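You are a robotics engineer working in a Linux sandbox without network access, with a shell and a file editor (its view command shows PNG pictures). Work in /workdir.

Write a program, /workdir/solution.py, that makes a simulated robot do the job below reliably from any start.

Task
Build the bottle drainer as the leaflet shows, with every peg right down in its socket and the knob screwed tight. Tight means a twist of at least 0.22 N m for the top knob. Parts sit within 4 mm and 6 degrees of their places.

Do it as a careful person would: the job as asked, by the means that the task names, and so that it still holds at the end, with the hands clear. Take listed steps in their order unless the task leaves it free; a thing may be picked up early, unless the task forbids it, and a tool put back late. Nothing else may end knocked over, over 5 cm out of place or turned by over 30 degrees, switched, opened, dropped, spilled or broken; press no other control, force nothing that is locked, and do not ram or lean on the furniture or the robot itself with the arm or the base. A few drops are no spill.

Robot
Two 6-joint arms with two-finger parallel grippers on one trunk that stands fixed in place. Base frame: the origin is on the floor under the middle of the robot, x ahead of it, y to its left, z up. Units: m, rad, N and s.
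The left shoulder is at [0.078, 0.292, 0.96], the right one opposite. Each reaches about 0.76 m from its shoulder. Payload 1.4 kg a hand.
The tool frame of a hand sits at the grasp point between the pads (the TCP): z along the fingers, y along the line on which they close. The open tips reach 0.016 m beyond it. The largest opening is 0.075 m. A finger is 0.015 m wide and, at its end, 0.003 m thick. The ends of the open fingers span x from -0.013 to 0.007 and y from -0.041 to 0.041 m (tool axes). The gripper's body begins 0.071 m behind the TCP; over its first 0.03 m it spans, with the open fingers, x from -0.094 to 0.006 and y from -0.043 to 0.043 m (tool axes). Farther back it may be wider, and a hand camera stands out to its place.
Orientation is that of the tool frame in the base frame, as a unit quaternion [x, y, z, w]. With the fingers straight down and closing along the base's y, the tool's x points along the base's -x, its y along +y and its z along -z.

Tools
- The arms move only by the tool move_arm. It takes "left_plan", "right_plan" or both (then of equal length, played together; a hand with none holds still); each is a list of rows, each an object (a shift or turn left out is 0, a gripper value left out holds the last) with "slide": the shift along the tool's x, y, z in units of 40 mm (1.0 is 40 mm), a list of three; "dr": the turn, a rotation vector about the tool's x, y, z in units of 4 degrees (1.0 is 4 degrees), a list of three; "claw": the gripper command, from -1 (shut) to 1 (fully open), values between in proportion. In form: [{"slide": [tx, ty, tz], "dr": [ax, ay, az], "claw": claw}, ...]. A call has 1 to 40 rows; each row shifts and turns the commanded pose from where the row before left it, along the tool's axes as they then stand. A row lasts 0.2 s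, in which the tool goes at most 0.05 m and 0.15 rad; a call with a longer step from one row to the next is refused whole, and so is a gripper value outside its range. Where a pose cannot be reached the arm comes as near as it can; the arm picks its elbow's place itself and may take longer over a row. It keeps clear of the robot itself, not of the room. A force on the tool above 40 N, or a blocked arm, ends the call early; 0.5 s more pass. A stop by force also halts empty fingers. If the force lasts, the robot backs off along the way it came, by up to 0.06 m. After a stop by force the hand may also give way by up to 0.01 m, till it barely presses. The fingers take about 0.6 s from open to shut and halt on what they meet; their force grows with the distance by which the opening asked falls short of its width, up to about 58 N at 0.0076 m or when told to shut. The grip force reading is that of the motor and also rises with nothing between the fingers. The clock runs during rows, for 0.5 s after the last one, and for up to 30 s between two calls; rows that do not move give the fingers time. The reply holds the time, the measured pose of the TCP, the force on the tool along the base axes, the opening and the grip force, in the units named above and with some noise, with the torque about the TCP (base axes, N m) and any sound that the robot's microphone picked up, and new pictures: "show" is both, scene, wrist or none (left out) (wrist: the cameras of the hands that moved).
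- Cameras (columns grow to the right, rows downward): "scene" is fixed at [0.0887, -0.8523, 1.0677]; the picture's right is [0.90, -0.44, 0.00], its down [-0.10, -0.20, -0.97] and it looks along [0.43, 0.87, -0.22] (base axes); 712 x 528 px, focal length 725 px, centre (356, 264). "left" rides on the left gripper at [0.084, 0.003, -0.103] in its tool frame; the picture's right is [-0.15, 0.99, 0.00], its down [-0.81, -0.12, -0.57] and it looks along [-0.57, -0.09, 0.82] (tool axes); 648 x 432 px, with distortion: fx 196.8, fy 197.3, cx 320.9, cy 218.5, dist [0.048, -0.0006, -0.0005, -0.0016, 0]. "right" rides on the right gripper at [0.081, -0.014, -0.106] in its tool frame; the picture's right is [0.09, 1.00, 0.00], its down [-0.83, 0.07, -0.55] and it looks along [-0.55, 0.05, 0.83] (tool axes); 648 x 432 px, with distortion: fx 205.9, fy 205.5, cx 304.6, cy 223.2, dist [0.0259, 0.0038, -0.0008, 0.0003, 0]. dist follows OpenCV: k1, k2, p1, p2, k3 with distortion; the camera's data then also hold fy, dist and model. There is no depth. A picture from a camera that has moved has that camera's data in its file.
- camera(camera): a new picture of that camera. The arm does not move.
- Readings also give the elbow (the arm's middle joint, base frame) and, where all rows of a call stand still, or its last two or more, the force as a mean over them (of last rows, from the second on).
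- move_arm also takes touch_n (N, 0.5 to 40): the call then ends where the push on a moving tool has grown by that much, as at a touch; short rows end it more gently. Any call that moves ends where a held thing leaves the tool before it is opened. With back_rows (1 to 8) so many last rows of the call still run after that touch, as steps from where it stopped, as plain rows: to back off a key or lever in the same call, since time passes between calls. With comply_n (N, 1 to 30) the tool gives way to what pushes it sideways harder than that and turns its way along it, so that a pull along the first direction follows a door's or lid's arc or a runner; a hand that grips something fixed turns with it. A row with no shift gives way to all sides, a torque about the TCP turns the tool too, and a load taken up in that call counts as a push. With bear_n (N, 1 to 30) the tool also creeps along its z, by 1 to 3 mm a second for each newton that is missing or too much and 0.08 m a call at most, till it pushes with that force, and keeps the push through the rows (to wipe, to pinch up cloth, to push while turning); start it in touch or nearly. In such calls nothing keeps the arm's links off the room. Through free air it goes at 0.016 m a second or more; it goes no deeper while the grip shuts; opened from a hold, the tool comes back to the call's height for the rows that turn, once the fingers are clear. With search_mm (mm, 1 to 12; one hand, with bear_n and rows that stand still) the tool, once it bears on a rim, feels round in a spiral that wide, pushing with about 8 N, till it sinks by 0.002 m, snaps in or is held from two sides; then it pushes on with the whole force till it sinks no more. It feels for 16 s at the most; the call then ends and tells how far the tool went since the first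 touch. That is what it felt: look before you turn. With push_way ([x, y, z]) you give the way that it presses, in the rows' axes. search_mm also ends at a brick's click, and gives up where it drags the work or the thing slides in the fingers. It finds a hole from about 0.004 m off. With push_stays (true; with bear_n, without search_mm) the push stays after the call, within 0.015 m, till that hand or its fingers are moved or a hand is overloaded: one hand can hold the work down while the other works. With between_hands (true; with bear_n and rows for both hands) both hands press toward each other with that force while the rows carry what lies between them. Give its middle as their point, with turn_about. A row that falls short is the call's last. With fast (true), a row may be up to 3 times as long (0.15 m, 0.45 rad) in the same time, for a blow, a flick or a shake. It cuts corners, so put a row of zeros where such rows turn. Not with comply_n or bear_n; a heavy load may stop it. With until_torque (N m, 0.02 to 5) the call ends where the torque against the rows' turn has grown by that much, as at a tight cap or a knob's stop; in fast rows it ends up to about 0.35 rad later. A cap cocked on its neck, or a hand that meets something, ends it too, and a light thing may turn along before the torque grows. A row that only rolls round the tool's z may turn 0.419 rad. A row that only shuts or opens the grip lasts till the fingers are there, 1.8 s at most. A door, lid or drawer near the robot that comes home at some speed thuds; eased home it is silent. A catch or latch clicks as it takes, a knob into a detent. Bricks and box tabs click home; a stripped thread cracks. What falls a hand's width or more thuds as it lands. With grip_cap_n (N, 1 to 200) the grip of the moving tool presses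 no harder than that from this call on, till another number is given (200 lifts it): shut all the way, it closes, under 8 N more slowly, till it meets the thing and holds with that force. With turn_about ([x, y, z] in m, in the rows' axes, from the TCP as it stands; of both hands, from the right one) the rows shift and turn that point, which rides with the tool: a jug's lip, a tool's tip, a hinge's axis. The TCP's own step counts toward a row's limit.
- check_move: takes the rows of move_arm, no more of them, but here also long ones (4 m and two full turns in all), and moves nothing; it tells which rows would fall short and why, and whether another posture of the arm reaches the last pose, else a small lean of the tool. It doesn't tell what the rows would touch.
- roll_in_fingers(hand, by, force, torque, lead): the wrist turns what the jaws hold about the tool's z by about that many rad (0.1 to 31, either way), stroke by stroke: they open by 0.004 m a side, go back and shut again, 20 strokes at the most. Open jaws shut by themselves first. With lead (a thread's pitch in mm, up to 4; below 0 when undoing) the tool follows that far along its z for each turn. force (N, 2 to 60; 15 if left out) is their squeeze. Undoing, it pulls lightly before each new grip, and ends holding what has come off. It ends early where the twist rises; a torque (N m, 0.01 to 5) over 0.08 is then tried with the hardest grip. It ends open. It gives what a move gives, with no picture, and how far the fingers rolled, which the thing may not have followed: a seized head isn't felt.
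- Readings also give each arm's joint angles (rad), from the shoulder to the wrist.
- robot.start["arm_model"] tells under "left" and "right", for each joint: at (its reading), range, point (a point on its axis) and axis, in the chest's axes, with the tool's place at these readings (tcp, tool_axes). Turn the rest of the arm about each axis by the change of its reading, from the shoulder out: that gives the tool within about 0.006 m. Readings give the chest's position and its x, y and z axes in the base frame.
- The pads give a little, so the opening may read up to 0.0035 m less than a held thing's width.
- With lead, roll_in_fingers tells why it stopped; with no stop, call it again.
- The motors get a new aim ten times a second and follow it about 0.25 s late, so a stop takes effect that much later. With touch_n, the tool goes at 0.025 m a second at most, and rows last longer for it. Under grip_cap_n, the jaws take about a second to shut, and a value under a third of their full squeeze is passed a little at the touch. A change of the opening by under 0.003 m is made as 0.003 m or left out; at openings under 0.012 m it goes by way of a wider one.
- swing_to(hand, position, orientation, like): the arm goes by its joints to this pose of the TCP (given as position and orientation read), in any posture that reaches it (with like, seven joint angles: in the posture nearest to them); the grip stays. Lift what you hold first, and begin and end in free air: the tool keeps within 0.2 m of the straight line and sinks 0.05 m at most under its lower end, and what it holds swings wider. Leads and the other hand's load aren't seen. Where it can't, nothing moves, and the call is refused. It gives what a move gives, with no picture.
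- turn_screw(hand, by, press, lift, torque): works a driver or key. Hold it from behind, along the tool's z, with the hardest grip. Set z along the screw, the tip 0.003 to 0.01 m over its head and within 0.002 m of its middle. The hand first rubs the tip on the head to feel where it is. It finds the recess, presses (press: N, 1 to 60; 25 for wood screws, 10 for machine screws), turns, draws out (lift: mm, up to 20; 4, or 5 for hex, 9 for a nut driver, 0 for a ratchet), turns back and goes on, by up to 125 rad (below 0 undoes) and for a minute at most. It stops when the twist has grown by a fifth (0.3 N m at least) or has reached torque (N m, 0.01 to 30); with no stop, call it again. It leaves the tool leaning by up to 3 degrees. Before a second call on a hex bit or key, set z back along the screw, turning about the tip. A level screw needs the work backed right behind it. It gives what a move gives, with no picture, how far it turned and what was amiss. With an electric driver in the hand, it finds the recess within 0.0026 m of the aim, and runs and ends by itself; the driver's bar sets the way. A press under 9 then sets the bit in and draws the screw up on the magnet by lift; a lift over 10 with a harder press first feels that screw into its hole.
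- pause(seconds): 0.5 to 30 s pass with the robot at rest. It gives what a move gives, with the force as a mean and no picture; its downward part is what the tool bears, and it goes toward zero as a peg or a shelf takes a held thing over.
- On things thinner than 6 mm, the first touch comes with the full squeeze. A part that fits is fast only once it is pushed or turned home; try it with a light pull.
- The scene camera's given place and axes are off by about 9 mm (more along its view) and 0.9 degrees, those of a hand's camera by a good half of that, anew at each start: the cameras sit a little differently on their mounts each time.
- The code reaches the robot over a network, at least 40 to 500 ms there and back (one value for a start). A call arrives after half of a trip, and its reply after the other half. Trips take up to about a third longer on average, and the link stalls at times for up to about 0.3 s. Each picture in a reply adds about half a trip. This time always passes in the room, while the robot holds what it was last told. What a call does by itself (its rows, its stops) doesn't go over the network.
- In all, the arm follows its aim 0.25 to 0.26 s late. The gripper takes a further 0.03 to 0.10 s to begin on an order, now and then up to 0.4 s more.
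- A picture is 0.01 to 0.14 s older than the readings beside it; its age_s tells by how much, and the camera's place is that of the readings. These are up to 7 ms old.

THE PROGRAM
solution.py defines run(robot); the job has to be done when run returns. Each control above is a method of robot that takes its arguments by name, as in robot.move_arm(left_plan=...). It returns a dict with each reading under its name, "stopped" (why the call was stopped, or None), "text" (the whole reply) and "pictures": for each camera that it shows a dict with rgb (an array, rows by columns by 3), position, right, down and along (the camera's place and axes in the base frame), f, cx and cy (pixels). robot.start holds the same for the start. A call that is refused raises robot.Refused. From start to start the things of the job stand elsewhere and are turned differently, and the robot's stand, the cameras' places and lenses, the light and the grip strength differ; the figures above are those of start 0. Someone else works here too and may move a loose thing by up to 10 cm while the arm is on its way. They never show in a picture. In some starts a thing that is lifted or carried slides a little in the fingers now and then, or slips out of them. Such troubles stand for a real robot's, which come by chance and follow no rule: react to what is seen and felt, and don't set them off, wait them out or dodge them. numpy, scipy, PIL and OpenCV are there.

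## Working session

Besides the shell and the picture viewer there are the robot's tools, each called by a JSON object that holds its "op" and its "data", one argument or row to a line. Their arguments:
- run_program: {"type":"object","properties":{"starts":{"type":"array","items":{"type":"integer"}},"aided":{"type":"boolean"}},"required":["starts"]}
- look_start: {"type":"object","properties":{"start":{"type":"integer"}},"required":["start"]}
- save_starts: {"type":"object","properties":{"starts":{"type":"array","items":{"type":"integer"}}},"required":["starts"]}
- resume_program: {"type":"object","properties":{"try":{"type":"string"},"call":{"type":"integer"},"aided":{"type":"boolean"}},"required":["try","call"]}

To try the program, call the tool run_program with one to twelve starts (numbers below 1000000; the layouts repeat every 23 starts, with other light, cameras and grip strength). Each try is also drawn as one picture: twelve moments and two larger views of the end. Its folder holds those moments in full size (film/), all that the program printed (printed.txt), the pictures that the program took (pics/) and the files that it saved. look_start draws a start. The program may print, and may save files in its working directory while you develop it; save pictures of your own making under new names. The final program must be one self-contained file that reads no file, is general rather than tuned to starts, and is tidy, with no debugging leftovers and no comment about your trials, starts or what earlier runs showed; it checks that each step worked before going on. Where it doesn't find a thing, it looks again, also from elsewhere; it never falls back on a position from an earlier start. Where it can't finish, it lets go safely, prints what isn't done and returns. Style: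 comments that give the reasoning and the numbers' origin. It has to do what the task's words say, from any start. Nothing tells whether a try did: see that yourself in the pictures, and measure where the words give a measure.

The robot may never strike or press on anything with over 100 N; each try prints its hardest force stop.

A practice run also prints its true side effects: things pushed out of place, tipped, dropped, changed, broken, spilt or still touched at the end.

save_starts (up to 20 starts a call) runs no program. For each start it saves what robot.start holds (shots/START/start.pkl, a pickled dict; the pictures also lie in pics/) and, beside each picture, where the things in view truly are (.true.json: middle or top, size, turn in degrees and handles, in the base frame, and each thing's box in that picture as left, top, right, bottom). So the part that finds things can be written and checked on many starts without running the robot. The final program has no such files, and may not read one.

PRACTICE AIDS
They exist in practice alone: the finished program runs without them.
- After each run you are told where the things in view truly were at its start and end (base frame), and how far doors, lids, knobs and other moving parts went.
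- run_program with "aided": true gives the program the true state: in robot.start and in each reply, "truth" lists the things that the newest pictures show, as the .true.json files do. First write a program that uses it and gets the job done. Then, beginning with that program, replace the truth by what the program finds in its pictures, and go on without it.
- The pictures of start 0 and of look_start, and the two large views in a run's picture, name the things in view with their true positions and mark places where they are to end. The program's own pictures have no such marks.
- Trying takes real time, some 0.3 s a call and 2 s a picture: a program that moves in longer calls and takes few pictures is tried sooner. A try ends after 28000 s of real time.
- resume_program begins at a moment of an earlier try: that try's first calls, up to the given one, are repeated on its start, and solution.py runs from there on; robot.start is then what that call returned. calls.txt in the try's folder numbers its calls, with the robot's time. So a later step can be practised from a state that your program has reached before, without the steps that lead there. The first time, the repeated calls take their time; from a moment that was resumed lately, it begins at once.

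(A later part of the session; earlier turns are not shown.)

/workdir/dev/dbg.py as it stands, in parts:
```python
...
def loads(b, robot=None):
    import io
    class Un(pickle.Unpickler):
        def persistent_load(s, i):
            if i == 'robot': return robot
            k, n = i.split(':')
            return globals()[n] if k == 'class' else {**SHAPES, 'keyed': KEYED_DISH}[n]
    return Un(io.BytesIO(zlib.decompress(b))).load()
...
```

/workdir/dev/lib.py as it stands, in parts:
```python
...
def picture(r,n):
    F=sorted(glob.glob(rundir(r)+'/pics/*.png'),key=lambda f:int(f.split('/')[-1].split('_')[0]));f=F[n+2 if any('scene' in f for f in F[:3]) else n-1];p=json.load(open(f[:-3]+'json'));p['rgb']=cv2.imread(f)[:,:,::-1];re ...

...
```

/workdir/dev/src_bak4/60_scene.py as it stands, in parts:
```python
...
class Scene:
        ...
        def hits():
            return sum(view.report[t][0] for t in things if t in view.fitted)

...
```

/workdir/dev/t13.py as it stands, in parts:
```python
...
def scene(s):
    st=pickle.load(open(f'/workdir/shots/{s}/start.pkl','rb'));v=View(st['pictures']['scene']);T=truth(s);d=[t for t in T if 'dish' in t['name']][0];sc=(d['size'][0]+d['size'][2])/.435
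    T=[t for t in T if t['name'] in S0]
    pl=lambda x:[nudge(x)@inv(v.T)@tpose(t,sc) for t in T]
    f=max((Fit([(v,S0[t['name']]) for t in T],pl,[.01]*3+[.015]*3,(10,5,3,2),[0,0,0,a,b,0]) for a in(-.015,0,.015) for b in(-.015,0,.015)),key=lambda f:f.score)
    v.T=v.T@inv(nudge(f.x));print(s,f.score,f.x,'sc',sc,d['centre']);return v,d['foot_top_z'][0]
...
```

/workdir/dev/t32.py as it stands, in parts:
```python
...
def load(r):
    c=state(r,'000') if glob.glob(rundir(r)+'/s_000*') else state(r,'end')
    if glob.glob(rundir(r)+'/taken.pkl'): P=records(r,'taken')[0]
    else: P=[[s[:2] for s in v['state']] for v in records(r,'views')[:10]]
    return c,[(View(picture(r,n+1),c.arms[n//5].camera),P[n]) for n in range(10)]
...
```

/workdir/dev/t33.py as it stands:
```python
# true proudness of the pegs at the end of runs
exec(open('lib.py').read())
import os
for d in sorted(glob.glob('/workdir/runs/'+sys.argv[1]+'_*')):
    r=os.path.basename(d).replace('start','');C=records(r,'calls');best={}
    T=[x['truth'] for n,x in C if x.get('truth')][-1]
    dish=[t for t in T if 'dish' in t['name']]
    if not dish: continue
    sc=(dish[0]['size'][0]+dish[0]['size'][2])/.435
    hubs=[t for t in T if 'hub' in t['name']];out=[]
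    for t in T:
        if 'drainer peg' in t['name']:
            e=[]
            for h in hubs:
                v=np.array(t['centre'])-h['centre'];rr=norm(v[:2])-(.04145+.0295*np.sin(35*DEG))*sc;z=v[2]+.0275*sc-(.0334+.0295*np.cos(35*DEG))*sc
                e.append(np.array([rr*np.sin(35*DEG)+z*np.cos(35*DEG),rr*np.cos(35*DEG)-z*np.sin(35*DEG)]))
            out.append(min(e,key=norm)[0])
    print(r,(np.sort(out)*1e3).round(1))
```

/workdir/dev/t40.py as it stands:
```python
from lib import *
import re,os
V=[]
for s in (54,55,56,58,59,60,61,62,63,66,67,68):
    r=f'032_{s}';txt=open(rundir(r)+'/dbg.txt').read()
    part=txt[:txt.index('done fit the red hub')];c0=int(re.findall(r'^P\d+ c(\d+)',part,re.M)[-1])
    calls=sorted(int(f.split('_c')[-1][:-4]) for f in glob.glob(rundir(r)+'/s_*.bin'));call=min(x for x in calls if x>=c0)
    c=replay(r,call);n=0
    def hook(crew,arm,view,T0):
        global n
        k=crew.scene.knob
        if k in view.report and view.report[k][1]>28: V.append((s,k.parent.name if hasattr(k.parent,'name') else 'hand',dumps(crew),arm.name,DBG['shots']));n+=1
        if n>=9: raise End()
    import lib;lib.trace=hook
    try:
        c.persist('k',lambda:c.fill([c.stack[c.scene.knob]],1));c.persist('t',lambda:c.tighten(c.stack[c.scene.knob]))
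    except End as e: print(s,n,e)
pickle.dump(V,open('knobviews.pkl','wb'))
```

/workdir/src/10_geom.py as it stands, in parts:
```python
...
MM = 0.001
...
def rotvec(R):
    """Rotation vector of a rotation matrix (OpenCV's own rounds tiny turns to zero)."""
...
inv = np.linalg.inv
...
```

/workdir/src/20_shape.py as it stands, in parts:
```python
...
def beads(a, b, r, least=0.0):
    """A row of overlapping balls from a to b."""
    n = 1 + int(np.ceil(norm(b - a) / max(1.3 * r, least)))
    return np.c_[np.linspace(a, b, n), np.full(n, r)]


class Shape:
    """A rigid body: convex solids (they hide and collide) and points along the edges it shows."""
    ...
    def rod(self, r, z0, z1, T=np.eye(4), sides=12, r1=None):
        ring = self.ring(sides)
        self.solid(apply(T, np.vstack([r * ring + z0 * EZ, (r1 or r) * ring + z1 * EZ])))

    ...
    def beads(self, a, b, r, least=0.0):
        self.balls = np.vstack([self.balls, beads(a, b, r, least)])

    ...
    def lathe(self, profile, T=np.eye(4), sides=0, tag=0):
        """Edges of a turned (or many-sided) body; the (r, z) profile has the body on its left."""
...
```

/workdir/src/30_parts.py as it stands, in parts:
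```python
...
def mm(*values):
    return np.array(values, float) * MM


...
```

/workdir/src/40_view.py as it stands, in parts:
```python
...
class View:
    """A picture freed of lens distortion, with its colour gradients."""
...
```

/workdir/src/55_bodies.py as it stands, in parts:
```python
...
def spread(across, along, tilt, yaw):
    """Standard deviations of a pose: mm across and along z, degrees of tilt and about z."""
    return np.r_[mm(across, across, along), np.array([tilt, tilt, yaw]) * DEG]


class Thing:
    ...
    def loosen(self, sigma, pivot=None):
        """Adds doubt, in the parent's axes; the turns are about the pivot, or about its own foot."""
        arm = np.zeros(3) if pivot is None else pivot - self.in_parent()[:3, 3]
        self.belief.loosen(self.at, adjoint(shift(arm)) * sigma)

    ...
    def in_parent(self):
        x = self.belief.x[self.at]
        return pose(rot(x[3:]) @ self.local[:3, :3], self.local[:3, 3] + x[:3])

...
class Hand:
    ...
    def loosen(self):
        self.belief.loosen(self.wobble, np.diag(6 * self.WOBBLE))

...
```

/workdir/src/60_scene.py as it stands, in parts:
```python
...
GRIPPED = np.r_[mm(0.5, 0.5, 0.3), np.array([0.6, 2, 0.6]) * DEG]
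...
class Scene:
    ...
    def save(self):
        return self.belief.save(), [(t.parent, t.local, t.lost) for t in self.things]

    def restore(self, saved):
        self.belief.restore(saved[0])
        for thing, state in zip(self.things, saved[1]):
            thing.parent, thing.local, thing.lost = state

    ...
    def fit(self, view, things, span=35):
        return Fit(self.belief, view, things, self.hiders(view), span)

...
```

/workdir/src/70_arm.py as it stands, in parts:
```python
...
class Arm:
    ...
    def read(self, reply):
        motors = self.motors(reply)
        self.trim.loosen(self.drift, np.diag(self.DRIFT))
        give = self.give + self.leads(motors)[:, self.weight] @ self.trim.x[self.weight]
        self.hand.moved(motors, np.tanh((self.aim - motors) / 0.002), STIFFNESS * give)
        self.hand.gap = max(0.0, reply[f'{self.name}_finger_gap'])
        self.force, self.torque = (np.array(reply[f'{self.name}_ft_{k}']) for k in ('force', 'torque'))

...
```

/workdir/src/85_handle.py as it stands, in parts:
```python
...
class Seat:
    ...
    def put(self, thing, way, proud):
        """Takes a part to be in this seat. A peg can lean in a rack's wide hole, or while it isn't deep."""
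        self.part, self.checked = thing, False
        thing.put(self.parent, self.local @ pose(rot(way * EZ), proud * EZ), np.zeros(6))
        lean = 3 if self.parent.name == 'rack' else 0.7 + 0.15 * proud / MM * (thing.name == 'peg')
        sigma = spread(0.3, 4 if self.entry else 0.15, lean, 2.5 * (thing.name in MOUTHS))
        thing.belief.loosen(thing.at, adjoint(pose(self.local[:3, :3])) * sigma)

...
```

{"op": "run_program", "data": {
  "starts": [62,68,60,70,71,72,73,74,75,76,80,87],
  "aided": true
}}

```text
start 62: the program ran to its end; ended at 1563 s after 778 calls; force stops 0; side effects: none; picture: runs/033_start62/film.png
truly, at the start (base frame, m): drip dish middle [0.626, -0.054, 0.823], turned -66.0 degrees; green hub middle [0.65, -0.518, 0.75], turned -173.0 degrees; red hub middle [0.703, 0.227, 0.75], turned -142.0 degrees; drainer peg middle [0.378, 0.188, 0.785], turned -63.0 degrees; drainer peg middle [0.411, 0.224, 0.785], turned -28.0 degrees; drainer peg middle [0.411, 0.158, 0.785], turned 71.0 degrees; drainer peg middle [0.444, 0.194, 0.785], turned -10.0 degrees; drainer peg middle [0.443, 0.128, 0.785], turned -94.0 degrees; drainer peg middle [0.477, 0.164, 0.785], turned -27.0 degrees; drainer peg middle [0.404, -0.28, 0.785], turned 129.0 degrees; drainer peg middle [0.442, -0.249, 0.785], turned 98.0 degrees; drainer peg middle [0.431, -0.314, 0.785], turned 151.0 degrees; drainer peg middle [0.47, -0.284, 0.785], turned 79.0 degrees; drainer peg middle [0.459, -0.349, 0.785], turned -100.0 degrees; drainer peg middle [0.497, -0.318, 0.785], turned 153.0 degrees; wooden spacer middle [0.615, 0.375, 0.75], turned -18.0 degrees
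truly, at the end (base frame, m): drip dish middle [0.554, -0.006, 0.823], turned 19.0 degrees; green hub middle [0.555, -0.006, 0.78], turned -41.0 degrees; red hub middle [0.555, -0.006, 0.888], turned 79.0 degrees; drainer peg middle [0.613, -0.017, 0.916], turned -129.0 degrees; drainer peg middle [0.574, -0.061, 0.917], turned -69.0 degrees; drainer peg middle [0.497, 0.005, 0.916], turned -51.0 degrees; drainer peg middle [0.516, -0.05, 0.917], turned -51.0 degrees; drainer peg middle [0.5, -0.025, 0.809], turned -6.0 degrees; drainer peg middle [0.593, 0.038, 0.917], turned -95.0 degrees; drainer peg middle [0.536, 0.049, 0.917], turned 31.0 degrees; drainer peg middle [0.609, 0.013, 0.809], turned -42.0 degrees; drainer peg middle [0.511, 0.032, 0.809], turned 19.0 degrees; drainer peg middle [0.598, -0.044, 0.809], turned 33.0 degrees; drainer peg middle [0.544, -0.063, 0.809], turned -55.0 degrees; wooden spacer middle [0.555, -0.005, 0.834], turned -160.0 degrees; top knob middle [0.554, -0.006, 0.931], turned 73.0 degrees
Trying to fit the green hub: the right arm stopped short (stopped in row 9 (right hand): the held thing left the tool; the commanded pose is now the measured one).
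Trying to fit the spacer: the spacer did not go in.
Trying to fit the knob: the knob may have slid in the fingers.
The drainer is built.

start 68: the program ran to its end; ended at 1456 s after 758 calls; force stops 0; side effects: none; picture: runs/033_start68/film.png
truly, at the start (base frame, m): drip dish middle [0.551, -0.066, 0.815], turned -169.0 degrees; green hub middle [0.379, -0.281, 0.744], turned -169.0 degrees; red hub middle [0.567, 0.334, 0.744], turned 112.0 degrees; drainer peg middle [0.48, 0.194, 0.778], turned -156.0 degrees; drainer peg middle [0.528, 0.197, 0.778], turned -98.0 degrees; drainer peg middle [0.483, 0.151, 0.778], turned 91.0 degrees; drainer peg middle [0.531, 0.154, 0.778], turned -84.0 degrees; drainer peg middle [0.485, 0.108, 0.778], turned -156.0 degrees; drainer peg middle [0.534, 0.111, 0.778], turned 66.0 degrees; drainer peg middle [0.482, -0.266, 0.778], turned 7.0 degrees; drainer peg middle [0.529, -0.278, 0.778], turned 37.0 degrees; drainer peg middle [0.471, -0.308, 0.778], turned 54.0 degrees; drainer peg middle [0.518, -0.32, 0.778], turned 158.0 degrees; drainer peg middle [0.461, -0.35, 0.778], turned 171.0 degrees; drainer peg middle [0.507, -0.362, 0.778], turned 78.0 degrees; wooden spacer middle [0.626, -0.286, 0.744], turned 69.0 degrees
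truly, at the end (base frame, m): drip dish middle [0.52, -0.035, 0.815], turned -135.0 degrees; green hub middle [0.52, -0.035, 0.773], turned -74.0 degrees; red hub middle [0.52, -0.036, 0.879], turned 166.0 degrees; drainer peg middle [0.505, 0.019, 0.802], turned -63.0 degrees; drainer peg middle [0.465, -0.052, 0.907], turned 46.0 degrees; drainer peg middle [0.506, -0.092, 0.907], turned 175.0 degrees; drainer peg middle [0.534, 0.02, 0.907], turned 116.0 degrees; drainer peg middle [0.56, 0.005, 0.802], turned -93.0 degrees; drainer peg middle [0.479, 0.005, 0.907], turned 104.0 degrees; drainer peg middle [0.561, -0.075, 0.908], turned 107.0 degrees; drainer peg middle [0.575, -0.049, 0.802], turned 172.0 degrees; drainer peg middle [0.575, -0.02, 0.908], turned -175.0 degrees; drainer peg middle [0.465, -0.022, 0.802], turned -109.0 degrees; drainer peg middle [0.536, -0.09, 0.802], turned -134.0 degrees; drainer peg middle [0.481, -0.076, 0.802], turned 151.0 degrees; wooden spacer middle [0.52, -0.035, 0.826], turned 170.0 degrees
The drainer is built.

start 60: the program ran to its end; ended at 1421 s after 683 calls; force stops 0; side effects: none; picture: runs/033_start60/film.png
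truly, at the start (base frame, m): drip dish middle [0.481, 0.071, 0.819], turned -48.0 degrees; green hub middle [0.629, -0.188, 0.75], turned 65.0 degrees; red hub middle [0.613, 0.404, 0.75], turned 172.0 degrees; drainer peg middle [0.424, 0.374, 0.782], turned 65.0 degrees; drainer peg middle [0.47, 0.379, 0.782], turned -105.0 degrees; drainer peg middle [0.428, 0.332, 0.782], turned 49.0 degrees; drainer peg middle [0.475, 0.337, 0.782], turned 161.0 degrees; drainer peg middle [0.433, 0.29, 0.782], turned 74.0 degrees; drainer peg middle [0.479, 0.295, 0.782], turned -178.0 degrees; drainer peg middle [0.456, -0.149, 0.782], turned 61.0 degrees; drainer peg middle [0.503, -0.151, 0.782], turned 72.0 degrees; drainer peg middle [0.454, -0.191, 0.782], turned -138.0 degrees; drainer peg middle [0.501, -0.193, 0.782], turned 165.0 degrees; drainer peg middle [0.453, -0.234, 0.782], turned -141.0 degrees; drainer peg middle [0.499, -0.235, 0.782], turned 7.0 degrees; wooden spacer middle [0.673, -0.3, 0.75], turned -44.0 degrees
truly, at the end (base frame, m): drip dish middle [0.477, 0.071, 0.819], turned -134.0 degrees; green hub middle [0.477, 0.071, 0.778], turned -15.0 degrees; red hub middle [0.477, 0.07, 0.88], turned 166.0 degrees; drainer peg middle [0.517, 0.031, 0.908], turned -76.0 degrees; drainer peg middle [0.53, 0.057, 0.806], turned 159.0 degrees; drainer peg middle [0.463, 0.016, 0.908], turned 7.0 degrees; drainer peg middle [0.53, 0.086, 0.908], turned 21.0 degrees; drainer peg middle [0.49, 0.125, 0.908], turned -23.0 degrees; drainer peg middle [0.515, 0.11, 0.806], turned 75.0 degrees; drainer peg middle [0.462, 0.124, 0.806], turned -51.0 degrees; drainer peg middle [0.424, 0.085, 0.806], turned -68.0 degrees; drainer peg middle [0.491, 0.018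, 0.806], turned -112.0 degrees; drainer peg middle [0.437, 0.108, 0.908], turned 10.0 degrees; drainer peg middle [0.438, 0.032, 0.806], turned 118.0 degrees; drainer peg middle [0.424, 0.056, 0.908], turned -92.0 degrees; wooden spacer middle [0.477, 0.07, 0.829], turned 19.0 degrees
Trying to fit the green hub: the green hub is not where it was.
Trying to fit the spacer: the spacer may have slid in the fingers.
The drainer is built.

start 70: the program ran to its end; ended at 1758 s after 723 calls; force stops 0; side effects: none; picture: runs/033_start70/film.png
truly, at the start (base frame, m): drip dish middle [0.518, -0.08, 0.823], turned -175.0 degrees; green hub middle [0.738, -0.171, 0.747], turned 77.0 degrees; red hub middle [0.708, 0.171, 0.747], turned 151.0 degrees; drainer peg middle [0.5, 0.217, 0.783], turned 154.0 degrees; drainer peg middle [0.551, 0.21, 0.783], turned -76.0 degrees; drainer peg middle [0.493, 0.172, 0.783], turned 173.0 degrees; drainer peg middle [0.544, 0.164, 0.783], turned 94.0 degrees; drainer peg middle [0.486, 0.126, 0.783], turned -8.0 degrees; drainer peg middle [0.537, 0.118, 0.783], turned 92.0 degrees; drainer peg middle [0.505, -0.33, 0.783], turned 147.0 degrees; drainer peg middle [0.554, -0.346, 0.783], turned -144.0 degrees; drainer peg middle [0.491, -0.374, 0.783], turned 162.0 degrees; drainer peg middle [0.54, -0.39, 0.783], turned -81.0 degrees; drainer peg middle [0.477, -0.419, 0.783], turned 17.0 degrees; drainer peg middle [0.526, -0.434, 0.783], turned -61.0 degrees; wooden spacer middle [0.695, 0.285, 0.747], turned -108.0 degrees
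truly, at the end (base frame, m): drip dish middle [0.496, -0.055, 0.823], turned -169.0 degrees; green hub middle [0.495, -0.055, 0.778], turned 72.0 degrees; red hub middle [0.496, -0.056, 0.891], turned -109.0 degrees; drainer peg middle [0.514, 0.002, 0.809], turned 171.0 degrees; drainer peg middle [0.554, -0.076, 0.921], turned 43.0 degrees; drainer peg middle [0.508, -0.116, 0.921], turned -47.0 degrees; drainer peg middle [0.449, -0.096, 0.921], turned -92.0 degrees; drainer peg middle [0.536, -0.1, 0.809], turned -27.0 degrees; drainer peg middle [0.437, -0.036, 0.922], turned 67.0 degrees; drainer peg middle [0.485, 0.004, 0.922], turned -30.0 degrees; drainer peg middle [0.554, -0.043, 0.809], turned 4.0 degrees; drainer peg middle [0.541, -0.016, 0.922], turned -22.0 degrees; drainer peg middle [0.455, -0.01, 0.809], turned -17.0 degrees; drainer peg middle [0.436, -0.068, 0.809], turned 66.0 degrees; drainer peg middle [0.477, -0.113, 0.809], turned -43.0 degrees; wooden spacer middle [0.495, -0.056, 0.834], turned -42.0 degrees
Trying to fit the green hub: the green hub may have slid in the fingers.
Trying to fit the knob: the knob may have slid in the fingers.
Trying to fit the knob: the knob has not caught the thread.
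The drainer is built.

start 71: the program ran to its end; ended at 1688 s after 729 calls; force stops 0; side effects: none; picture: runs/033_start71/film.png
truly, at the start (base frame, m): drip dish middle [0.556, 0.007, 0.829], turned -116.0 degrees; green hub middle [0.638, -0.206, 0.749], turned 43.0 degrees; red hub middle [0.648, 0.182, 0.749], turned -68.0 degrees; drainer peg middle [0.433, 0.295, 0.787], turned -148.0 degrees; drainer peg middle [0.487, 0.294, 0.787], turned 114.0 degrees; drainer peg middle [0.432, 0.247, 0.787], turned -175.0 degrees; drainer peg middle [0.486, 0.246, 0.787], turned 117.0 degrees; drainer peg middle [0.431, 0.198, 0.787], turned 33.0 degrees; drainer peg middle [0.485, 0.197, 0.787], turned 51.0 degrees; drainer peg middle [0.456, -0.17, 0.787], turned 16.0 degrees; drainer peg middle [0.506, -0.19, 0.787], turned -23.0 degrees; drainer peg middle [0.438, -0.215, 0.787], turned -133.0 degrees; drainer peg middle [0.489, -0.235, 0.787], turned 2.0 degrees; drainer peg middle [0.421, -0.26, 0.787], turned 99.0 degrees; drainer peg middle [0.471, -0.28, 0.787], turned 19.0 degrees; wooden spacer middle [0.723, -0.314, 0.749], turned 106.0 degrees
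truly, at the end (base frame, m): drip dish middle [0.491, 0.01, 0.829], turned -66.0 degrees; green hub middle [0.491, 0.01, 0.781], turned 55.0 degrees; red hub middle [0.491, 0.01, 0.9], turned 58.0 degrees; drainer peg middle [0.464, 0.068, 0.813], turned -113.0 degrees; drainer peg middle [0.428, 0.016, 0.814], turned 151.0 degrees; drainer peg middle [0.546, -0.024, 0.931], turned 8.0 degrees; drainer peg middle [0.489, -0.055, 0.931], turned -60.0 degrees; drainer peg middle [0.549, 0.04, 0.932], turned 157.0 degrees; drainer peg middle [0.434, -0.02, 0.931], turned -4.0 degrees; drainer peg middle [0.455, -0.042, 0.814], turned 65.0 degrees; drainer peg middle [0.494, 0.073, 0.932], turned 28.0 degrees; drainer peg middle [0.527, 0.062, 0.814], turned 165.0 degrees; drainer peg middle [0.438, 0.043, 0.932], turned 34.0 degrees; drainer peg middle [0.554, 0.005, 0.814], turned -169.0 degrees; wooden spacer middle [0.491, 0.01, 0.84], turned -73.0 degrees; top knob middle [0.491, 0.01, 0.948], turned -22.0 degrees
Trying to fit peg 5 in the green hub: the peg did not go in.
Trying to fit the knob: the knob may have slid in the fingers.
The drainer is built.

start 72: the program ran to its end; ended at 1527 s after 679 calls; force stops 0; side effects: none; picture: runs/033_start72/film.png
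truly, at the start (base frame, m): drip dish middle [0.462, -0.093, 0.822], turned -29.0 degrees; green hub middle [0.539, 0.405, 0.749], turned 17.0 degrees; red hub middle [0.695, -0.3, 0.749], turned 17.0 degrees; drainer peg middle [0.435, 0.206, 0.784], turned 72.0 degrees; drainer peg middle [0.481, 0.224, 0.784], turned 140.0 degrees; drainer peg middle [0.452, 0.164, 0.784], turned 176.0 degrees; drainer peg middle [0.498, 0.183, 0.784], turned 176.0 degrees; drainer peg middle [0.469, 0.123, 0.784], turned 138.0 degrees; drainer peg middle [0.514, 0.141, 0.784], turned -71.0 degrees; drainer peg middle [0.469, -0.281, 0.784], turned 38.0 degrees; drainer peg middle [0.468, -0.347, 0.784], turned 172.0 degrees; drainer peg middle [0.502, -0.311, 0.784], turned -96.0 degrees; drainer peg middle [0.5, -0.378, 0.784], turned 8.0 degrees; drainer peg middle [0.534, -0.342, 0.784], turned 86.0 degrees; wooden spacer middle [0.62, 0.268, 0.749], turned -124.0 degrees; top knob middle [0.588, -0.474, 0.739], turned 105.0 degrees
truly, at the end (base frame, m): drip dish middle [0.461, -0.089, 0.822], turned 25.0 degrees; green hub middle [0.461, -0.089, 0.779], turned 22.0 degrees; red hub middle [0.461, -0.089, 0.888], turned -155.0 degrees; drainer peg middle [0.515, -0.067, 0.809], turned 92.0 degrees; drainer peg middle [0.487, -0.142, 0.917], turned 16.0 degrees; drainer peg middle [0.453, -0.147, 0.809], turned -144.0 degrees; drainer peg middle [0.428, -0.137, 0.917], turned 127.0 degrees; drainer peg middle [0.407, -0.111, 0.809], turned -163.0 degrees; drainer peg middle [0.415, -0.054, 0.808], turned 12.0 degrees; drainer peg middle [0.403, -0.084, 0.917], turned 12.0 degrees; drainer peg middle [0.519, -0.093, 0.917], turned -48.0 degrees; drainer peg middle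 [0.436, -0.036, 0.917], turned 98.0 degrees; drainer peg middle [0.494, -0.041, 0.917], turned -152.0 degrees; drainer peg middle [0.507, -0.125, 0.809], turned 85.0 degrees; drainer peg middle [0.469, -0.032, 0.808], turned -104.0 degrees; wooden spacer middle [0.461, -0.089, 0.833], turned 2.0 degrees
The drainer is built.

start 73: the program ran to its end; ended at 1477 s after 673 calls; force stops 0; side effects: none; picture: runs/033_start73/film.png
truly, at the start (base frame, m): drip dish middle [0.527, -0.038, 0.812], turned -177.0 degrees; green hub middle [0.632, 0.203, 0.742], turned 110.0 degrees; red hub middle [0.478, -0.244, 0.742], turned -137.0 degrees; drainer peg middle [0.45, 0.266, 0.775], turned 96.0 degrees; drainer peg middle [0.492, 0.288, 0.775], turned 151.0 degrees; drainer peg middle [0.47, 0.228, 0.775], turned 158.0 degrees; drainer peg middle [0.512, 0.25, 0.775], turned -18.0 degrees; drainer peg middle [0.491, 0.19, 0.775], turned 143.0 degrees; drainer peg middle [0.533, 0.212, 0.775], turned 123.0 degrees; drainer peg middle [0.287, -0.221, 0.775], turned 60.0 degrees; drainer peg middle [0.335, -0.223, 0.775], turned -155.0 degrees; drainer peg middle [0.285, -0.264, 0.775], turned -47.0 degrees; drainer peg middle [0.333, -0.266, 0.775], turned -19.0 degrees; drainer peg middle [0.283, -0.307, 0.775], turned 18.0 degrees; drainer peg middle [0.331, -0.309, 0.775], turned 149.0 degrees; wooden spacer middle [0.535, -0.44, 0.742], turned 101.0 degrees
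truly, at the end (base frame, m): drip dish middle [0.506, 0.003, 0.812], turned -6.0 degrees; green hub middle [0.506, 0.003, 0.77], turned -70.0 degrees; red hub middle [0.506, 0.003, 0.876], turned 172.0 degrees; drainer peg middle [0.498, -0.054, 0.903], turned -138.0 degrees; drainer peg middle [0.461, 0.039, 0.904], turned 59.0 degrees; drainer peg middle [0.551, -0.033, 0.904], turned 9.0 degrees; drainer peg middle [0.453, -0.018, 0.904], turned -67.0 degrees; drainer peg middle [0.525, -0.049, 0.799], turned -24.0 degrees; drainer peg middle [0.561, -0.007, 0.799], turned -72.0 degrees; drainer peg middle [0.47, -0.039, 0.799], turned -94.0 degrees; drainer peg middle [0.542, 0.046, 0.799], turned -43.0 degrees; drainer peg middle [0.514, 0.059, 0.904], turned 101.0 degrees; drainer peg middle [0.558, 0.024, 0.904], turned -159.0 degrees; drainer peg middle [0.487, 0.056, 0.799], turned 155.0 degrees; drainer peg middle [0.451, 0.013, 0.799], turned 69.0 degrees; wooden spacer middle [0.506, 0.003, 0.823], turned 16.0 degrees
The drainer is built.

start 74: the program ran to its end; ended at 1360 s after 717 calls; force stops 0; side effects: none; picture: runs/033_start74/film.png
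truly, at the start (base frame, m): drip dish middle [0.501, -0.036, 0.817], turned -97.0 degrees; green hub middle [0.661, -0.255, 0.742], turned 87.0 degrees; red hub middle [0.614, 0.155, 0.742], turned 56.0 degrees; drainer peg middle [0.383, 0.245, 0.778], turned -1.0 degrees; drainer peg middle [0.434, 0.254, 0.778], turned -85.0 degrees; drainer peg middle [0.392, 0.2, 0.778], turned 34.0 degrees; drainer peg middle [0.442, 0.209, 0.778], turned 74.0 degrees; drainer peg middle [0.4, 0.154, 0.778], turned 109.0 degrees; drainer peg middle [0.45, 0.163, 0.778], turned 148.0 degrees; drainer peg middle [0.374, -0.274, 0.778], turned 54.0 degrees; drainer peg middle [0.425, -0.281, 0.778], turned 173.0 degrees; drainer peg middle [0.367, -0.319, 0.778], turned 156.0 degrees; drainer peg middle [0.418, -0.327, 0.778], turned -56.0 degrees; drainer peg middle [0.361, -0.364, 0.778], turned 86.0 degrees; drainer peg middle [0.411, -0.372, 0.778], turned 155.0 degrees; wooden spacer middle [0.468, 0.112, 0.742], turned -105.0 degrees
truly, at the end (base frame, m): drip dish middle [0.499, -0.038, 0.817], turned 85.0 degrees; red hub middle [0.499, -0.037, 0.885], turned -35.0 degrees; drainer peg middle [0.524, -0.093, 0.915], turned -43.0 degrees; drainer peg middle [0.534, 0.013, 0.915], turned 154.0 degrees; drainer peg middle [0.464, -0.087, 0.915], turned -16.0 degrees; drainer peg middle [0.56, -0.043, 0.915], turned -53.0 degrees; drainer peg middle [0.493, -0.097, 0.803], turned -23.0 degrees; drainer peg middle [0.554, -0.013, 0.803], turned 47.0 degrees; drainer peg middle [0.439, -0.032, 0.915], turned -124.0 degrees; drainer peg middle [0.474, 0.017, 0.915], turned 113.0 degrees; wooden spacer middle [0.5, -0.038, 0.829], turned -146.0 degrees; top knob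 middle [0.499, -0.038, 0.93], turned 9.0 degrees; peg block middle [0.391, -0.323, 0.728], turned -99.0 degrees; peg block middle [0.414, 0.203, 0.728], turned -80.0 degrees
Trying to fit the spacer: the spacer may have slid in the fingers.
Trying to fit the knob: the knob has not caught the thread.
The drainer is built.

start 75: the program ran to its end; ended at 1507 s after 705 calls; force stops 0; side effects: none; picture: runs/033_start75/film.png
truly, at the start (base frame, m): drip dish middle [0.501, -0.002, 0.827], turned -105.0 degrees; green hub middle [0.644, 0.201, 0.753], turned 130.0 degrees; red hub middle [0.729, -0.056, 0.753], turned -105.0 degrees; drainer peg middle [0.485, 0.291, 0.788], turned -56.0 degrees; drainer peg middle [0.534, 0.282, 0.788], turned 149.0 degrees; drainer peg middle [0.477, 0.246, 0.788], turned -60.0 degrees; drainer peg middle [0.526, 0.237, 0.788], turned -161.0 degrees; drainer peg middle [0.469, 0.202, 0.788], turned 90.0 degrees; drainer peg middle [0.518, 0.193, 0.788], turned 33.0 degrees; drainer peg middle [0.393, -0.199, 0.788], turned -133.0 degrees; drainer peg middle [0.443, -0.202, 0.788], turned -86.0 degrees; drainer peg middle [0.391, -0.244, 0.788], turned -96.0 degrees; drainer peg middle [0.441, -0.247, 0.788], turned -107.0 degrees; drainer peg middle [0.388, -0.289, 0.788], turned -7.0 degrees; drainer peg middle [0.438, -0.292, 0.788], turned 137.0 degrees; wooden spacer middle [0.398, 0.219, 0.753], turned 15.0 degrees
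truly, at the end (base frame, m): drip dish middle [0.499, 0.0, 0.827], turned -7.0 degrees; green hub middle [0.499, 0.0, 0.783], turned 172.0 degrees; red hub middle [0.499, 0.0, 0.893], turned 53.0 degrees; drainer peg middle [0.441, 0.008, 0.813], turned 56.0 degrees; drainer peg middle [0.443, -0.023, 0.922], turned 92.0 degrees; drainer peg middle [0.521, -0.055, 0.813], turned -8.0 degrees; drainer peg middle [0.491, -0.059, 0.922], turned 15.0 degrees; drainer peg middle [0.463, -0.046, 0.813], turned 149.0 degrees; drainer peg middle [0.546, -0.036, 0.922], turned -136.0 degrees; drainer peg middle [0.478, 0.054, 0.813], turned 41.0 degrees; drainer peg middle [0.506, 0.058, 0.923], turned 91.0 degrees; drainer peg middle [0.557, -0.009, 0.813], turned 20.0 degrees; drainer peg middle [0.452, 0.035, 0.923], turned 109.0 degrees; drainer peg middle [0.536, 0.046, 0.813], turned 123.0 degrees; drainer peg middle [0.553, 0.023, 0.923], turned 34.0 degrees; wooden spacer middle [0.499, 0.0, 0.838], turned 164.0 degrees
Trying to fit the spacer: the spacer may have slid in the fingers.
The drainer is built.

start 76: the program ran to its end; ended at 1597 s after 844 calls; force stops 0; side effects: none; picture: runs/033_start76/film.png
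truly, at the start (base frame, m): drip dish middle [0.7, -0.118, 0.818], turned 80.0 degrees; green hub middle [0.694, 0.306, 0.741], turned 167.0 degrees; red hub middle [0.498, -0.428, 0.741], turned 151.0 degrees; drainer peg middle [0.551, 0.234, 0.777], turned -106.0 degrees; drainer peg middle [0.603, 0.232, 0.777], turned 52.0 degrees; drainer peg middle [0.549, 0.188, 0.777], turned -101.0 degrees; drainer peg middle [0.601, 0.186, 0.777], turned -157.0 degrees; drainer peg middle [0.548, 0.141, 0.777], turned 148.0 degrees; drainer peg middle [0.599, 0.14, 0.777], turned -108.0 degrees; drainer peg middle [0.44, -0.202, 0.777], turned -120.0 degrees; drainer peg middle [0.488, -0.183, 0.777], turned 126.0 degrees; drainer peg middle [0.458, -0.246, 0.777], turned -109.0 degrees; drainer peg middle [0.506, -0.226, 0.777], turned -104.0 degrees; drainer peg middle [0.475, -0.289, 0.777], turned -58.0 degrees; drainer peg middle [0.523, -0.27, 0.777], turned 42.0 degrees; wooden spacer middle [0.472, 0.056, 0.741], turned -64.0 degrees
truly, at the end (base frame, m): drip dish middle [0.571, -0.056, 0.818], turned 133.0 degrees; green hub middle [0.571, -0.056, 0.772], turned -165.0 degrees; red hub middle [0.571, -0.055, 0.886], turned 13.0 degrees; drainer peg middle [0.512, -0.072, 0.803], turned -63.0 degrees; drainer peg middle [0.585, -0.116, 0.916], turned -139.0 degrees; drainer peg middle [0.528, -0.013, 0.803], turned -22.0 degrees; drainer peg middle [0.512, -0.038, 0.916], turned -168.0 degrees; drainer peg middle [0.63, -0.074, 0.916], turned -72.0 degrees; drainer peg middle [0.526, -0.098, 0.916], turned -138.0 degrees; drainer peg middle [0.558, 0.004, 0.916], turned 45.0 degrees; drainer peg middle [0.555, -0.114, 0.803], turned -158.0 degrees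; drainer peg middle [0.615, -0.014, 0.917], turned 136.0 degrees; drainer peg middle [0.614, -0.099, 0.803], turned -50.0 degrees; drainer peg middle [0.586, 0.002, 0.803], turned 160.0 degrees; drainer peg middle [0.629, -0.04, 0.803], turned 135.0 degrees; wooden spacer middle [0.57, -0.056, 0.829], turned 128.0 degrees
Trying to fit peg 2 in the green hub: the peg did not go in.
Trying to fit the spacer: the spacer may have slid in the fingers.
The drainer is built.

start 80: the program ran to its end; ended at 1340 s after 661 calls; force stops 0; side effects: none; picture: runs/033_start80/film.png
truly, at the start (base frame, m): drip dish middle [0.475, -0.047, 0.83], turned -98.0 degrees; green hub middle [0.558, 0.22, 0.756], turned -166.0 degrees; red hub middle [0.543, -0.272, 0.756], turned 81.0 degrees; drainer peg middle [0.302, 0.275, 0.791], turned -32.0 degrees; drainer peg middle [0.35, 0.291, 0.791], turned 17.0 degrees; drainer peg middle [0.317, 0.233, 0.791], turned -78.0 degrees; drainer peg middle [0.364, 0.249, 0.791], turned -168.0 degrees; drainer peg middle [0.331, 0.19, 0.791], turned 179.0 degrees; drainer peg middle [0.379, 0.206, 0.791], turned 104.0 degrees; drainer peg middle [0.36, -0.24, 0.791], turned 10.0 degrees; drainer peg middle [0.409, -0.227, 0.791], turned -48.0 degrees; drainer peg middle [0.372, -0.284, 0.791], turned 56.0 degrees; drainer peg middle [0.42, -0.271, 0.791], turned 160.0 degrees; drainer peg middle [0.384, -0.327, 0.791], turned -40.0 degrees; drainer peg middle [0.432, -0.314, 0.791], turned -39.0 degrees; wooden spacer middle [0.67, -0.298, 0.756], turned 100.0 degrees
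truly, at the end (base frame, m): drip dish middle [0.473, -0.046, 0.83], turned 21.0 degrees; green hub middle [0.473, -0.046, 0.786], turned -102.0 degrees; red hub middle [0.473, -0.045, 0.896], turned -100.0 degrees; drainer peg middle [0.532, -0.055, 0.925], turned 156.0 degrees; drainer peg middle [0.494, -0.101, 0.925], turned -38.0 degrees; drainer peg middle [0.485, 0.012, 0.816], turned -17.0 degrees; drainer peg middle [0.435, -0.091, 0.925], turned 146.0 degrees; drainer peg middle [0.462, -0.103, 0.816], turned -41.0 degrees; drainer peg middle [0.418, -0.064, 0.816], turned -100.0 degrees; drainer peg middle [0.43, -0.007, 0.816], turned -148.0 degrees; drainer peg middle [0.415, -0.035, 0.926], turned -157.0 degrees; drainer peg middle [0.453, 0.01, 0.926], turned -40.0 degrees; drainer peg middle [0.511, 0.0, 0.926], turned 137.0 degrees; drainer peg middle [0.517, -0.084, 0.816], turned 179.0 degrees; drainer peg middle [0.529, -0.027, 0.816], turned 126.0 degrees; wooden spacer middle [0.473, -0.046, 0.841], turned -46.0 degrees
Trying to fit the knob: the knob is not where it was.
The drainer is built.

start 87: the program ran to its end; ended at 1450 s after 700 calls; force stops 0; side effects: none; picture: runs/033_start87/film.png
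truly, at the start (base frame, m): drip dish middle [0.543, -0.049, 0.817], turned -97.0 degrees; green hub middle [0.611, 0.169, 0.745], turned -11.0 degrees; red hub middle [0.753, -0.235, 0.745], turned 117.0 degrees; drainer peg middle [0.412, 0.195, 0.779], turned -10.0 degrees; drainer peg middle [0.46, 0.197, 0.779], turned -147.0 degrees; drainer peg middle [0.414, 0.151, 0.779], turned 75.0 degrees; drainer peg middle [0.462, 0.154, 0.779], turned -129.0 degrees; drainer peg middle [0.417, 0.108, 0.779], turned 157.0 degrees; drainer peg middle [0.465, 0.111, 0.779], turned -62.0 degrees; drainer peg middle [0.451, -0.197, 0.779], turned -170.0 degrees; drainer peg middle [0.494, -0.219, 0.779], turned -121.0 degrees; drainer peg middle [0.432, -0.236, 0.779], turned 80.0 degrees; drainer peg middle [0.474, -0.258, 0.779], turned 172.0 degrees; drainer peg middle [0.412, -0.274, 0.779], turned -149.0 degrees; drainer peg middle [0.455, -0.296, 0.779], turned 88.0 degrees; wooden spacer middle [0.627, -0.407, 0.745], turned 102.0 degrees
truly, at the end (base frame, m): drip dish middle [0.523, -0.035, 0.817], turned 54.0 degrees; green hub middle [0.523, -0.036, 0.774], turned 174.0 degrees; red hub middle [0.522, -0.035, 0.88], turned -6.0 degrees; drainer peg middle [0.575, -0.011, 0.908], turned -124.0 degrees; drainer peg middle [0.569, -0.069, 0.908], turned 112.0 degrees; drainer peg middle [0.47, -0.059, 0.908], turned -62.0 degrees; drainer peg middle [0.516, -0.092, 0.908], turned -171.0 degrees; drainer peg middle [0.545, -0.087, 0.803], turned -12.0 degrees; drainer peg middle [0.489, -0.081, 0.803], turned 149.0 degrees; drainer peg middle [0.579, -0.042, 0.803], turned -52.0 degrees; drainer peg middle [0.556, 0.01, 0.803], turned -17.0 degrees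; drainer peg middle [0.5, 0.016, 0.803], turned -68.0 degrees; drainer peg middle [0.477, -0.002, 0.909], turned 57.0 degrees; drainer peg middle [0.467, -0.029, 0.803], turned 107.0 degrees; drainer peg middle [0.528, 0.021, 0.909], turned 28.0 degrees; wooden spacer middle [0.523, -0.036, 0.827], turned 16.0 degrees
Trying to fit the spacer: the spacer may have slid in the fingers.
The drainer is built.
```

```bash
cd /workdir/dev; python t33.py 033 2>&1 | cut -c1-150; cd ..; grep -h "pulled" runs/033*/dbg.txt | tr '\n' ';'; echo; for s in 60 62 68 70 71 72 73 74 75 76 80 87; do echo -n "$s: "; awk '/done fit the knob/{f=1} /done screw/{f=0} f' runs/033_start$s/dbg.txt | grep -E "turned|knob [0-9]|TROUBLE" | grep -v -E "^P|done" | awk '/turned/{t=$2} /knob [0-9]/{ if ($4>0.2) printf "%s:%s tw %s turn %s | ", $2,$3,$4,t} /TROUBLE/{printf "T "}'; echo; done; for s in 62 70 71; do grep -B7 "knob may have" runs/033_start$s/dbg.txt | grep -E "in hand|second" | cut -c1-140; echo; done;  for s in 60 74 75 76 87; do grep -B12 "spacer may have" runs/033_start$s/dbg.txt | grep -E "in hand" | cut -c1-140; echo; done; grep -n "def spacer_shape" -A8 src/30_parts.py
```

```text
033_60 [-0.2  0.   0.   0.   0.   0.2  0.2  0.2  0.3  0.6  0.6  1. ]
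033_62 [-0.6 -0.5 -0.4 -0.4 -0.1 -0.1 -0.1 -0.1 -0.  -0.  -0.   0.3]
033_68 [-0.3 -0.2 -0.1 -0.1  0.1  0.1  0.1  0.1  0.1  0.2  0.5  0.5]
033_70 [-0.2 -0.1  0.   0.1  0.1  0.1  0.1  0.2  0.4  0.5  0.5  1.3]
033_71 [-0.6 -0.3 -0.3 -0.2  0.   0.3  0.6  0.6  0.7  0.7  0.7  1. ]
033_72 [-0.8 -0.7 -0.5 -0.4 -0.4 -0.4 -0.2  0.   0.4  0.4  0.5  0.6]
033_73 [-0.5 -0.4 -0.2 -0.1 -0.1  0.1  0.2  0.2  0.4  0.4  0.4  0.5]
033_74 [-0.8 -0.7 -0.7 -0.6 -0.2 -0.2 -0.1 -0.1  0.3  0.3  0.4  0.4]
033_75 [-0.5 -0.4 -0.3 -0.2 -0.2 -0.1 -0.1 -0.  -0.   0.2  0.2  0.3]
033_76 [-0.9 -0.4 -0.3 -0.2 -0.2 -0.2  0.   0.2  0.2  0.2  0.3  0.4]
033_80 [-0.3 -0.2 -0.2 -0.2 -0.1 -0.  -0.   0.   0.2  0.2  0.4  0.4]
033_87 [-0.2 -0.1 -0.1 -0.   0.2  0.2  0.3  0.3  0.4  0.4  0.5  0.5]
   pulled 0.6 [  1.5  -3.7 -10.6];   pulled 0.2 [ 0.  -0.5 -8.9];   pulled 0.5 [-0.6 -1.6 -9.5];   pulled 21.5 [-0.6 -1.1 -1.9];   pulled 0.1 [-0.5 -3.4 -8.5];   pulled -0.8 [ -1.9  -1.2 -12.2];   pulled 0.4 [  0.7  -2.  -11.6];   pulled -0.9 [ -1.   -2.  -13.5];   pulled 26.0 [ 0.6  0.9 -1. ];   pulled -0.6 [ -0.2  -1.3 -11.4];   pulled -0.4 [  0.7  -3.2 -10.3];   pulled -0.4 [-0.8 -3.1 -8.4];   pulled -0.3 [-2.9 -4.6 -5.7];   pulled -1.0 [ -0.5  -0.7 -10.7];
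60: 17:-1.1 tw 0.33 turn -8 | 18:-1.9 tw 0.42 turn -113 | 19:-2.0 tw 0.47 turn 5 | 
62: 21:-0.2 tw 1.09 turn -83 | 
68: 28:0.0 tw 0.56 turn -20 | 
70: 16:-0.2 tw 0.79 turn -52 | 
71: 19:-0.1 tw 0.66 turn -51 | 
72: 20:-0.1 tw 0.28 turn 0 | 21:0.1 tw 0.86 turn -39 | 
73: 17:-0.1 tw 0.34 turn -61 | 18:-0.1 tw 0.36 turn -110 | 19:-0.3 tw 0.44 turn -108 | 
74: 23:0.2 tw 0.62 turn -1 | 
75: 23:-0.2 tw 0.79 turn -47 | 
76: 28:-0.1 tw 0.54 turn -2 | 
80: 17:-0.2 tw 0.95 turn -33 | 
87: 21:-0.2 tw 0.6 turn -29 | 
   in hand [15.8  0.5 24.1] [-0.735 -0.011 -0.677] x [ -1.    0.5   1.1 -80.6 -48.3 -56.1] gap 0.0342
   second try 1 False [40.575  0.75 ] [46.923  0.809]

   in hand [16.3  0.1 28.1] [-0.624 -0.004 -0.781] x [ 0.2  0.1 -0.9 29.2 61.  46. ] gap 0.0363
   second try 1 False [46.5    0.794] [52.203  0.812]

   in hand [18.1  0.1 16.3] [-0.749 -0.004 -0.663] x [ 1.1  0.1 -1.6 29.  59.  32.3] gap 0.0378
   second try 1 False [48.466  0.772] [53.53   0.838]

   in hand [29.9 -0.2 27.4] [-0.751  0.005 -0.661] x [ -0.4  -0.2   0.6  22.1 -15.3  12. ] gap 0.0288
   in hand [28.8 -0.1 28.7] [-0.726  0.001 -0.687] x [ -1.4  -0.1   1.8 -28.3 -51.2 -27.1] gap 0.0288

   in hand [33.9  0.1 32.2] [-0.735 -0.003 -0.678] x [ 1.3  0.1 -1.1 20.2 38.3 23.9] gap 0.0293
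   in hand [33.9  0.2 31.2] [-0.74  -0.005 -0.673] x [ 1.4  0.2 -2.2 51.8 46.2 56. ] gap 0.0293

   in hand [33.   0.2 28.2] [-0.757 -0.001 -0.654] x [  2.3   0.2  -3.3 -10.7  73.   -9.1] gap 0.0289

   in hand [37.7  0.2 25. ] [-0.837 -0.005 -0.547] x [ 1.8  0.2 -2.2 56.3 40.2 44.1] gap 0.0295

   in hand [31.6  0.1 27.1] [-0.74  -0.005 -0.673] x [ 2.   0.1 -2.  45.6 45.2 50. ] gap 0.0276

63:def spacer_shape():
64-    s = Shape()
65-    s.lathe(mm((9.5, 0), (16, 0), (16, 54.8), (9.5, 54.8), (9.5, 0)))
66-    s.rod(*mm(16, 0, 54.8))
67-    s.beads(mm(0, 0, 10), mm(0, 0, 45), 18 * MM)
68-    return s
69-
70-
71-def knob_shape():
```

```bash
cd /workdir/dev; python - <<'E'
import glob,re,numpy as np
A=[];
for f in sorted(glob.glob('/workdir/runs/0[23][12356]_*/dbg.txt')):
    t=[(float(a),float(b)) for a,b in re.findall(r'^   knob \d+ (\S+) (\S+)',open(f).read(),re.M)]
    A+=[b for a,b in t if a>1.2]
print(len(A),np.percentile(A,[0,1,50,99,99.7,100]))
E
sed -e "s/done fit the red hub/done get every peg of the green hub/; s/scene.knob/scene.spacer/g; s/knobviews/spacerviews/; s/;c.persist('t'.*$//; s/n>=9/n>=6/" t40.py > t45.py; OMP_NUM_THREADS=1 timeout 500 python t45.py 2>&1 | tail -3
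cat > t46.py <<'E'
from lib import *
V=pickle.load(open('spacerviews.pkl','rb'))
def mk(a,r,L):
    s = Shape();s.lathe(mm((a, 0), (r, 0), (r, L), (a, L), (a, 0)));s.rod(*mm(r, 0, L));s.beads(mm(0, 0, 10), mm(0, 0, 45), 18 * MM);return s
P=[(9.5,16,54.8),(9.5,15.6,54.8),(9.5,16.4,54.8),(9.5,16,54),(9.5,16,55.6),(10,16,54.8),(9,16,54.8),(10.5,16,54.8)]
SH=[mk(*p) for p in P];R=collections.defaultdict(list)
for s,par,b,name,shot in V:
    c=loads(b);arm=[a for a in c.arms if a.name==name][0];k=c.scene.spacer;v=View(picture(f'032_{s}',shot),arm.camera);sv=c.scene.save()
    for i,sh in enumerate(SH):
        c.scene.restore(sv);k.shape=sh;T0=k.in_parent()
        if par=='hand': T0=k.local;k.put(arm.hand,T0,GRIPPED,pivot=np.zeros(3))
        else: k.loosen(spread(1,.5,0,0))
        f=c.scene.fit(v,[k],4);R[par,P[i]].append([f.score,f.hits.sum(),rotvec(k.in_parent()@inv(T0))[1]*1e3,*(k.in_parent()-T0)[:3,3]*1e3])
for key in sorted(R): print(key,np.mean(R[key],0),np.std(R[key],0)[2].round())
E
OMP_NUM_THREADS=1 python t46.py
```

```text
863 [-0.05 -0.02  0.05  0.12  0.13  0.14]
66 6 
67 6 
68 6 
('dish', (9, 16, 54.8)) [ 0.754 57.996 -1.682  0.108 -0.068  0.001] 3.0
('dish', (9.5, 15.6, 54.8)) [ 0.735 57.146 -0.117  0.143 -0.127 -0.057] 3.0
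('dish', (9.5, 16, 54)) [ 0.708 58.062 -2.484  0.476 -0.733  0.63 ] 3.0
('dish', (9.5, 16, 54.8)) [ 0.745 58.512 -1.628  0.11  -0.075  0.004] 3.0
('dish', (9.5, 16, 55.6)) [ 0.747 55.214 -0.695 -0.268  0.57  -0.632] 3.0
('dish', (9.5, 16.4, 54.8)) [ 0.702 56.78  -3.025  0.015 -0.013  0.034] 4.0
('dish', (10, 16, 54.8)) [ 0.742 59.299 -1.451  0.117 -0.082  0.013] 2.0
('dish', (10.5, 16, 54.8)) [ 0.739 59.452 -1.333  0.117 -0.072  0.014] 3.0
('hand', (9, 16, 54.8)) [ 0.8   50.432 17.403  0.327 -0.114 -0.679] 21.0
('hand', (9.5, 15.6, 54.8)) [ 0.808 51.039 15.457  0.349 -0.133 -0.591] 24.0
('hand', (9.5, 16, 54)) [ 0.742 46.67  35.97   0.705 -0.12  -1.526] 16.0
('hand', (9.5, 16, 54.8)) [ 0.802 50.854 17.353  0.324 -0.113 -0.677] 21.0
('hand', (9.5, 16, 55.6)) [ 0.798 51.189 -9.813 -0.274 -0.103  0.517] 20.0
('hand', (9.5, 16.4, 54.8)) [ 0.738 47.145 18.335  0.243 -0.089 -0.709] 21.0
('hand', (10, 16, 54.8)) [ 0.802 51.037 17.299  0.322 -0.115 -0.676] 21.0
('hand', (10.5, 16, 54.8)) [ 0.802 51.194 17.179  0.318 -0.114 -0.674] 21.0
('table', (9, 16, 54.8)) [ 0.8   73.311  0.034 -0.055 -0.008  0.066] 0.0
('table', (9.5, 15.6, 54.8)) [ 0.79  71.873 -0.021 -0.13  -0.064 -0.006] 0.0
('table', (9.5, 16, 54)) [ 0.781 72.372  0.084 -0.828 -0.075  0.658] 0.0
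('table', (9.5, 16, 54.8)) [ 0.805 74.319  0.037 -0.051  0.011  0.057] 0.0
('table', (9.5, 16, 55.6)) [ 0.793 72.897 -0.016  0.712  0.077 -0.536] 0.0
('table', (9.5, 16.4, 54.8)) [ 0.766 71.603  0.07   0.034  0.076  0.111] 0.0
('table', (10, 16, 54.8)) [ 0.806 74.946  0.048 -0.038  0.023  0.064] 0.0
('table', (10.5, 16, 54.8)) [ 0.8   74.617  0.064 -0.01   0.035  0.073] 0.0
```

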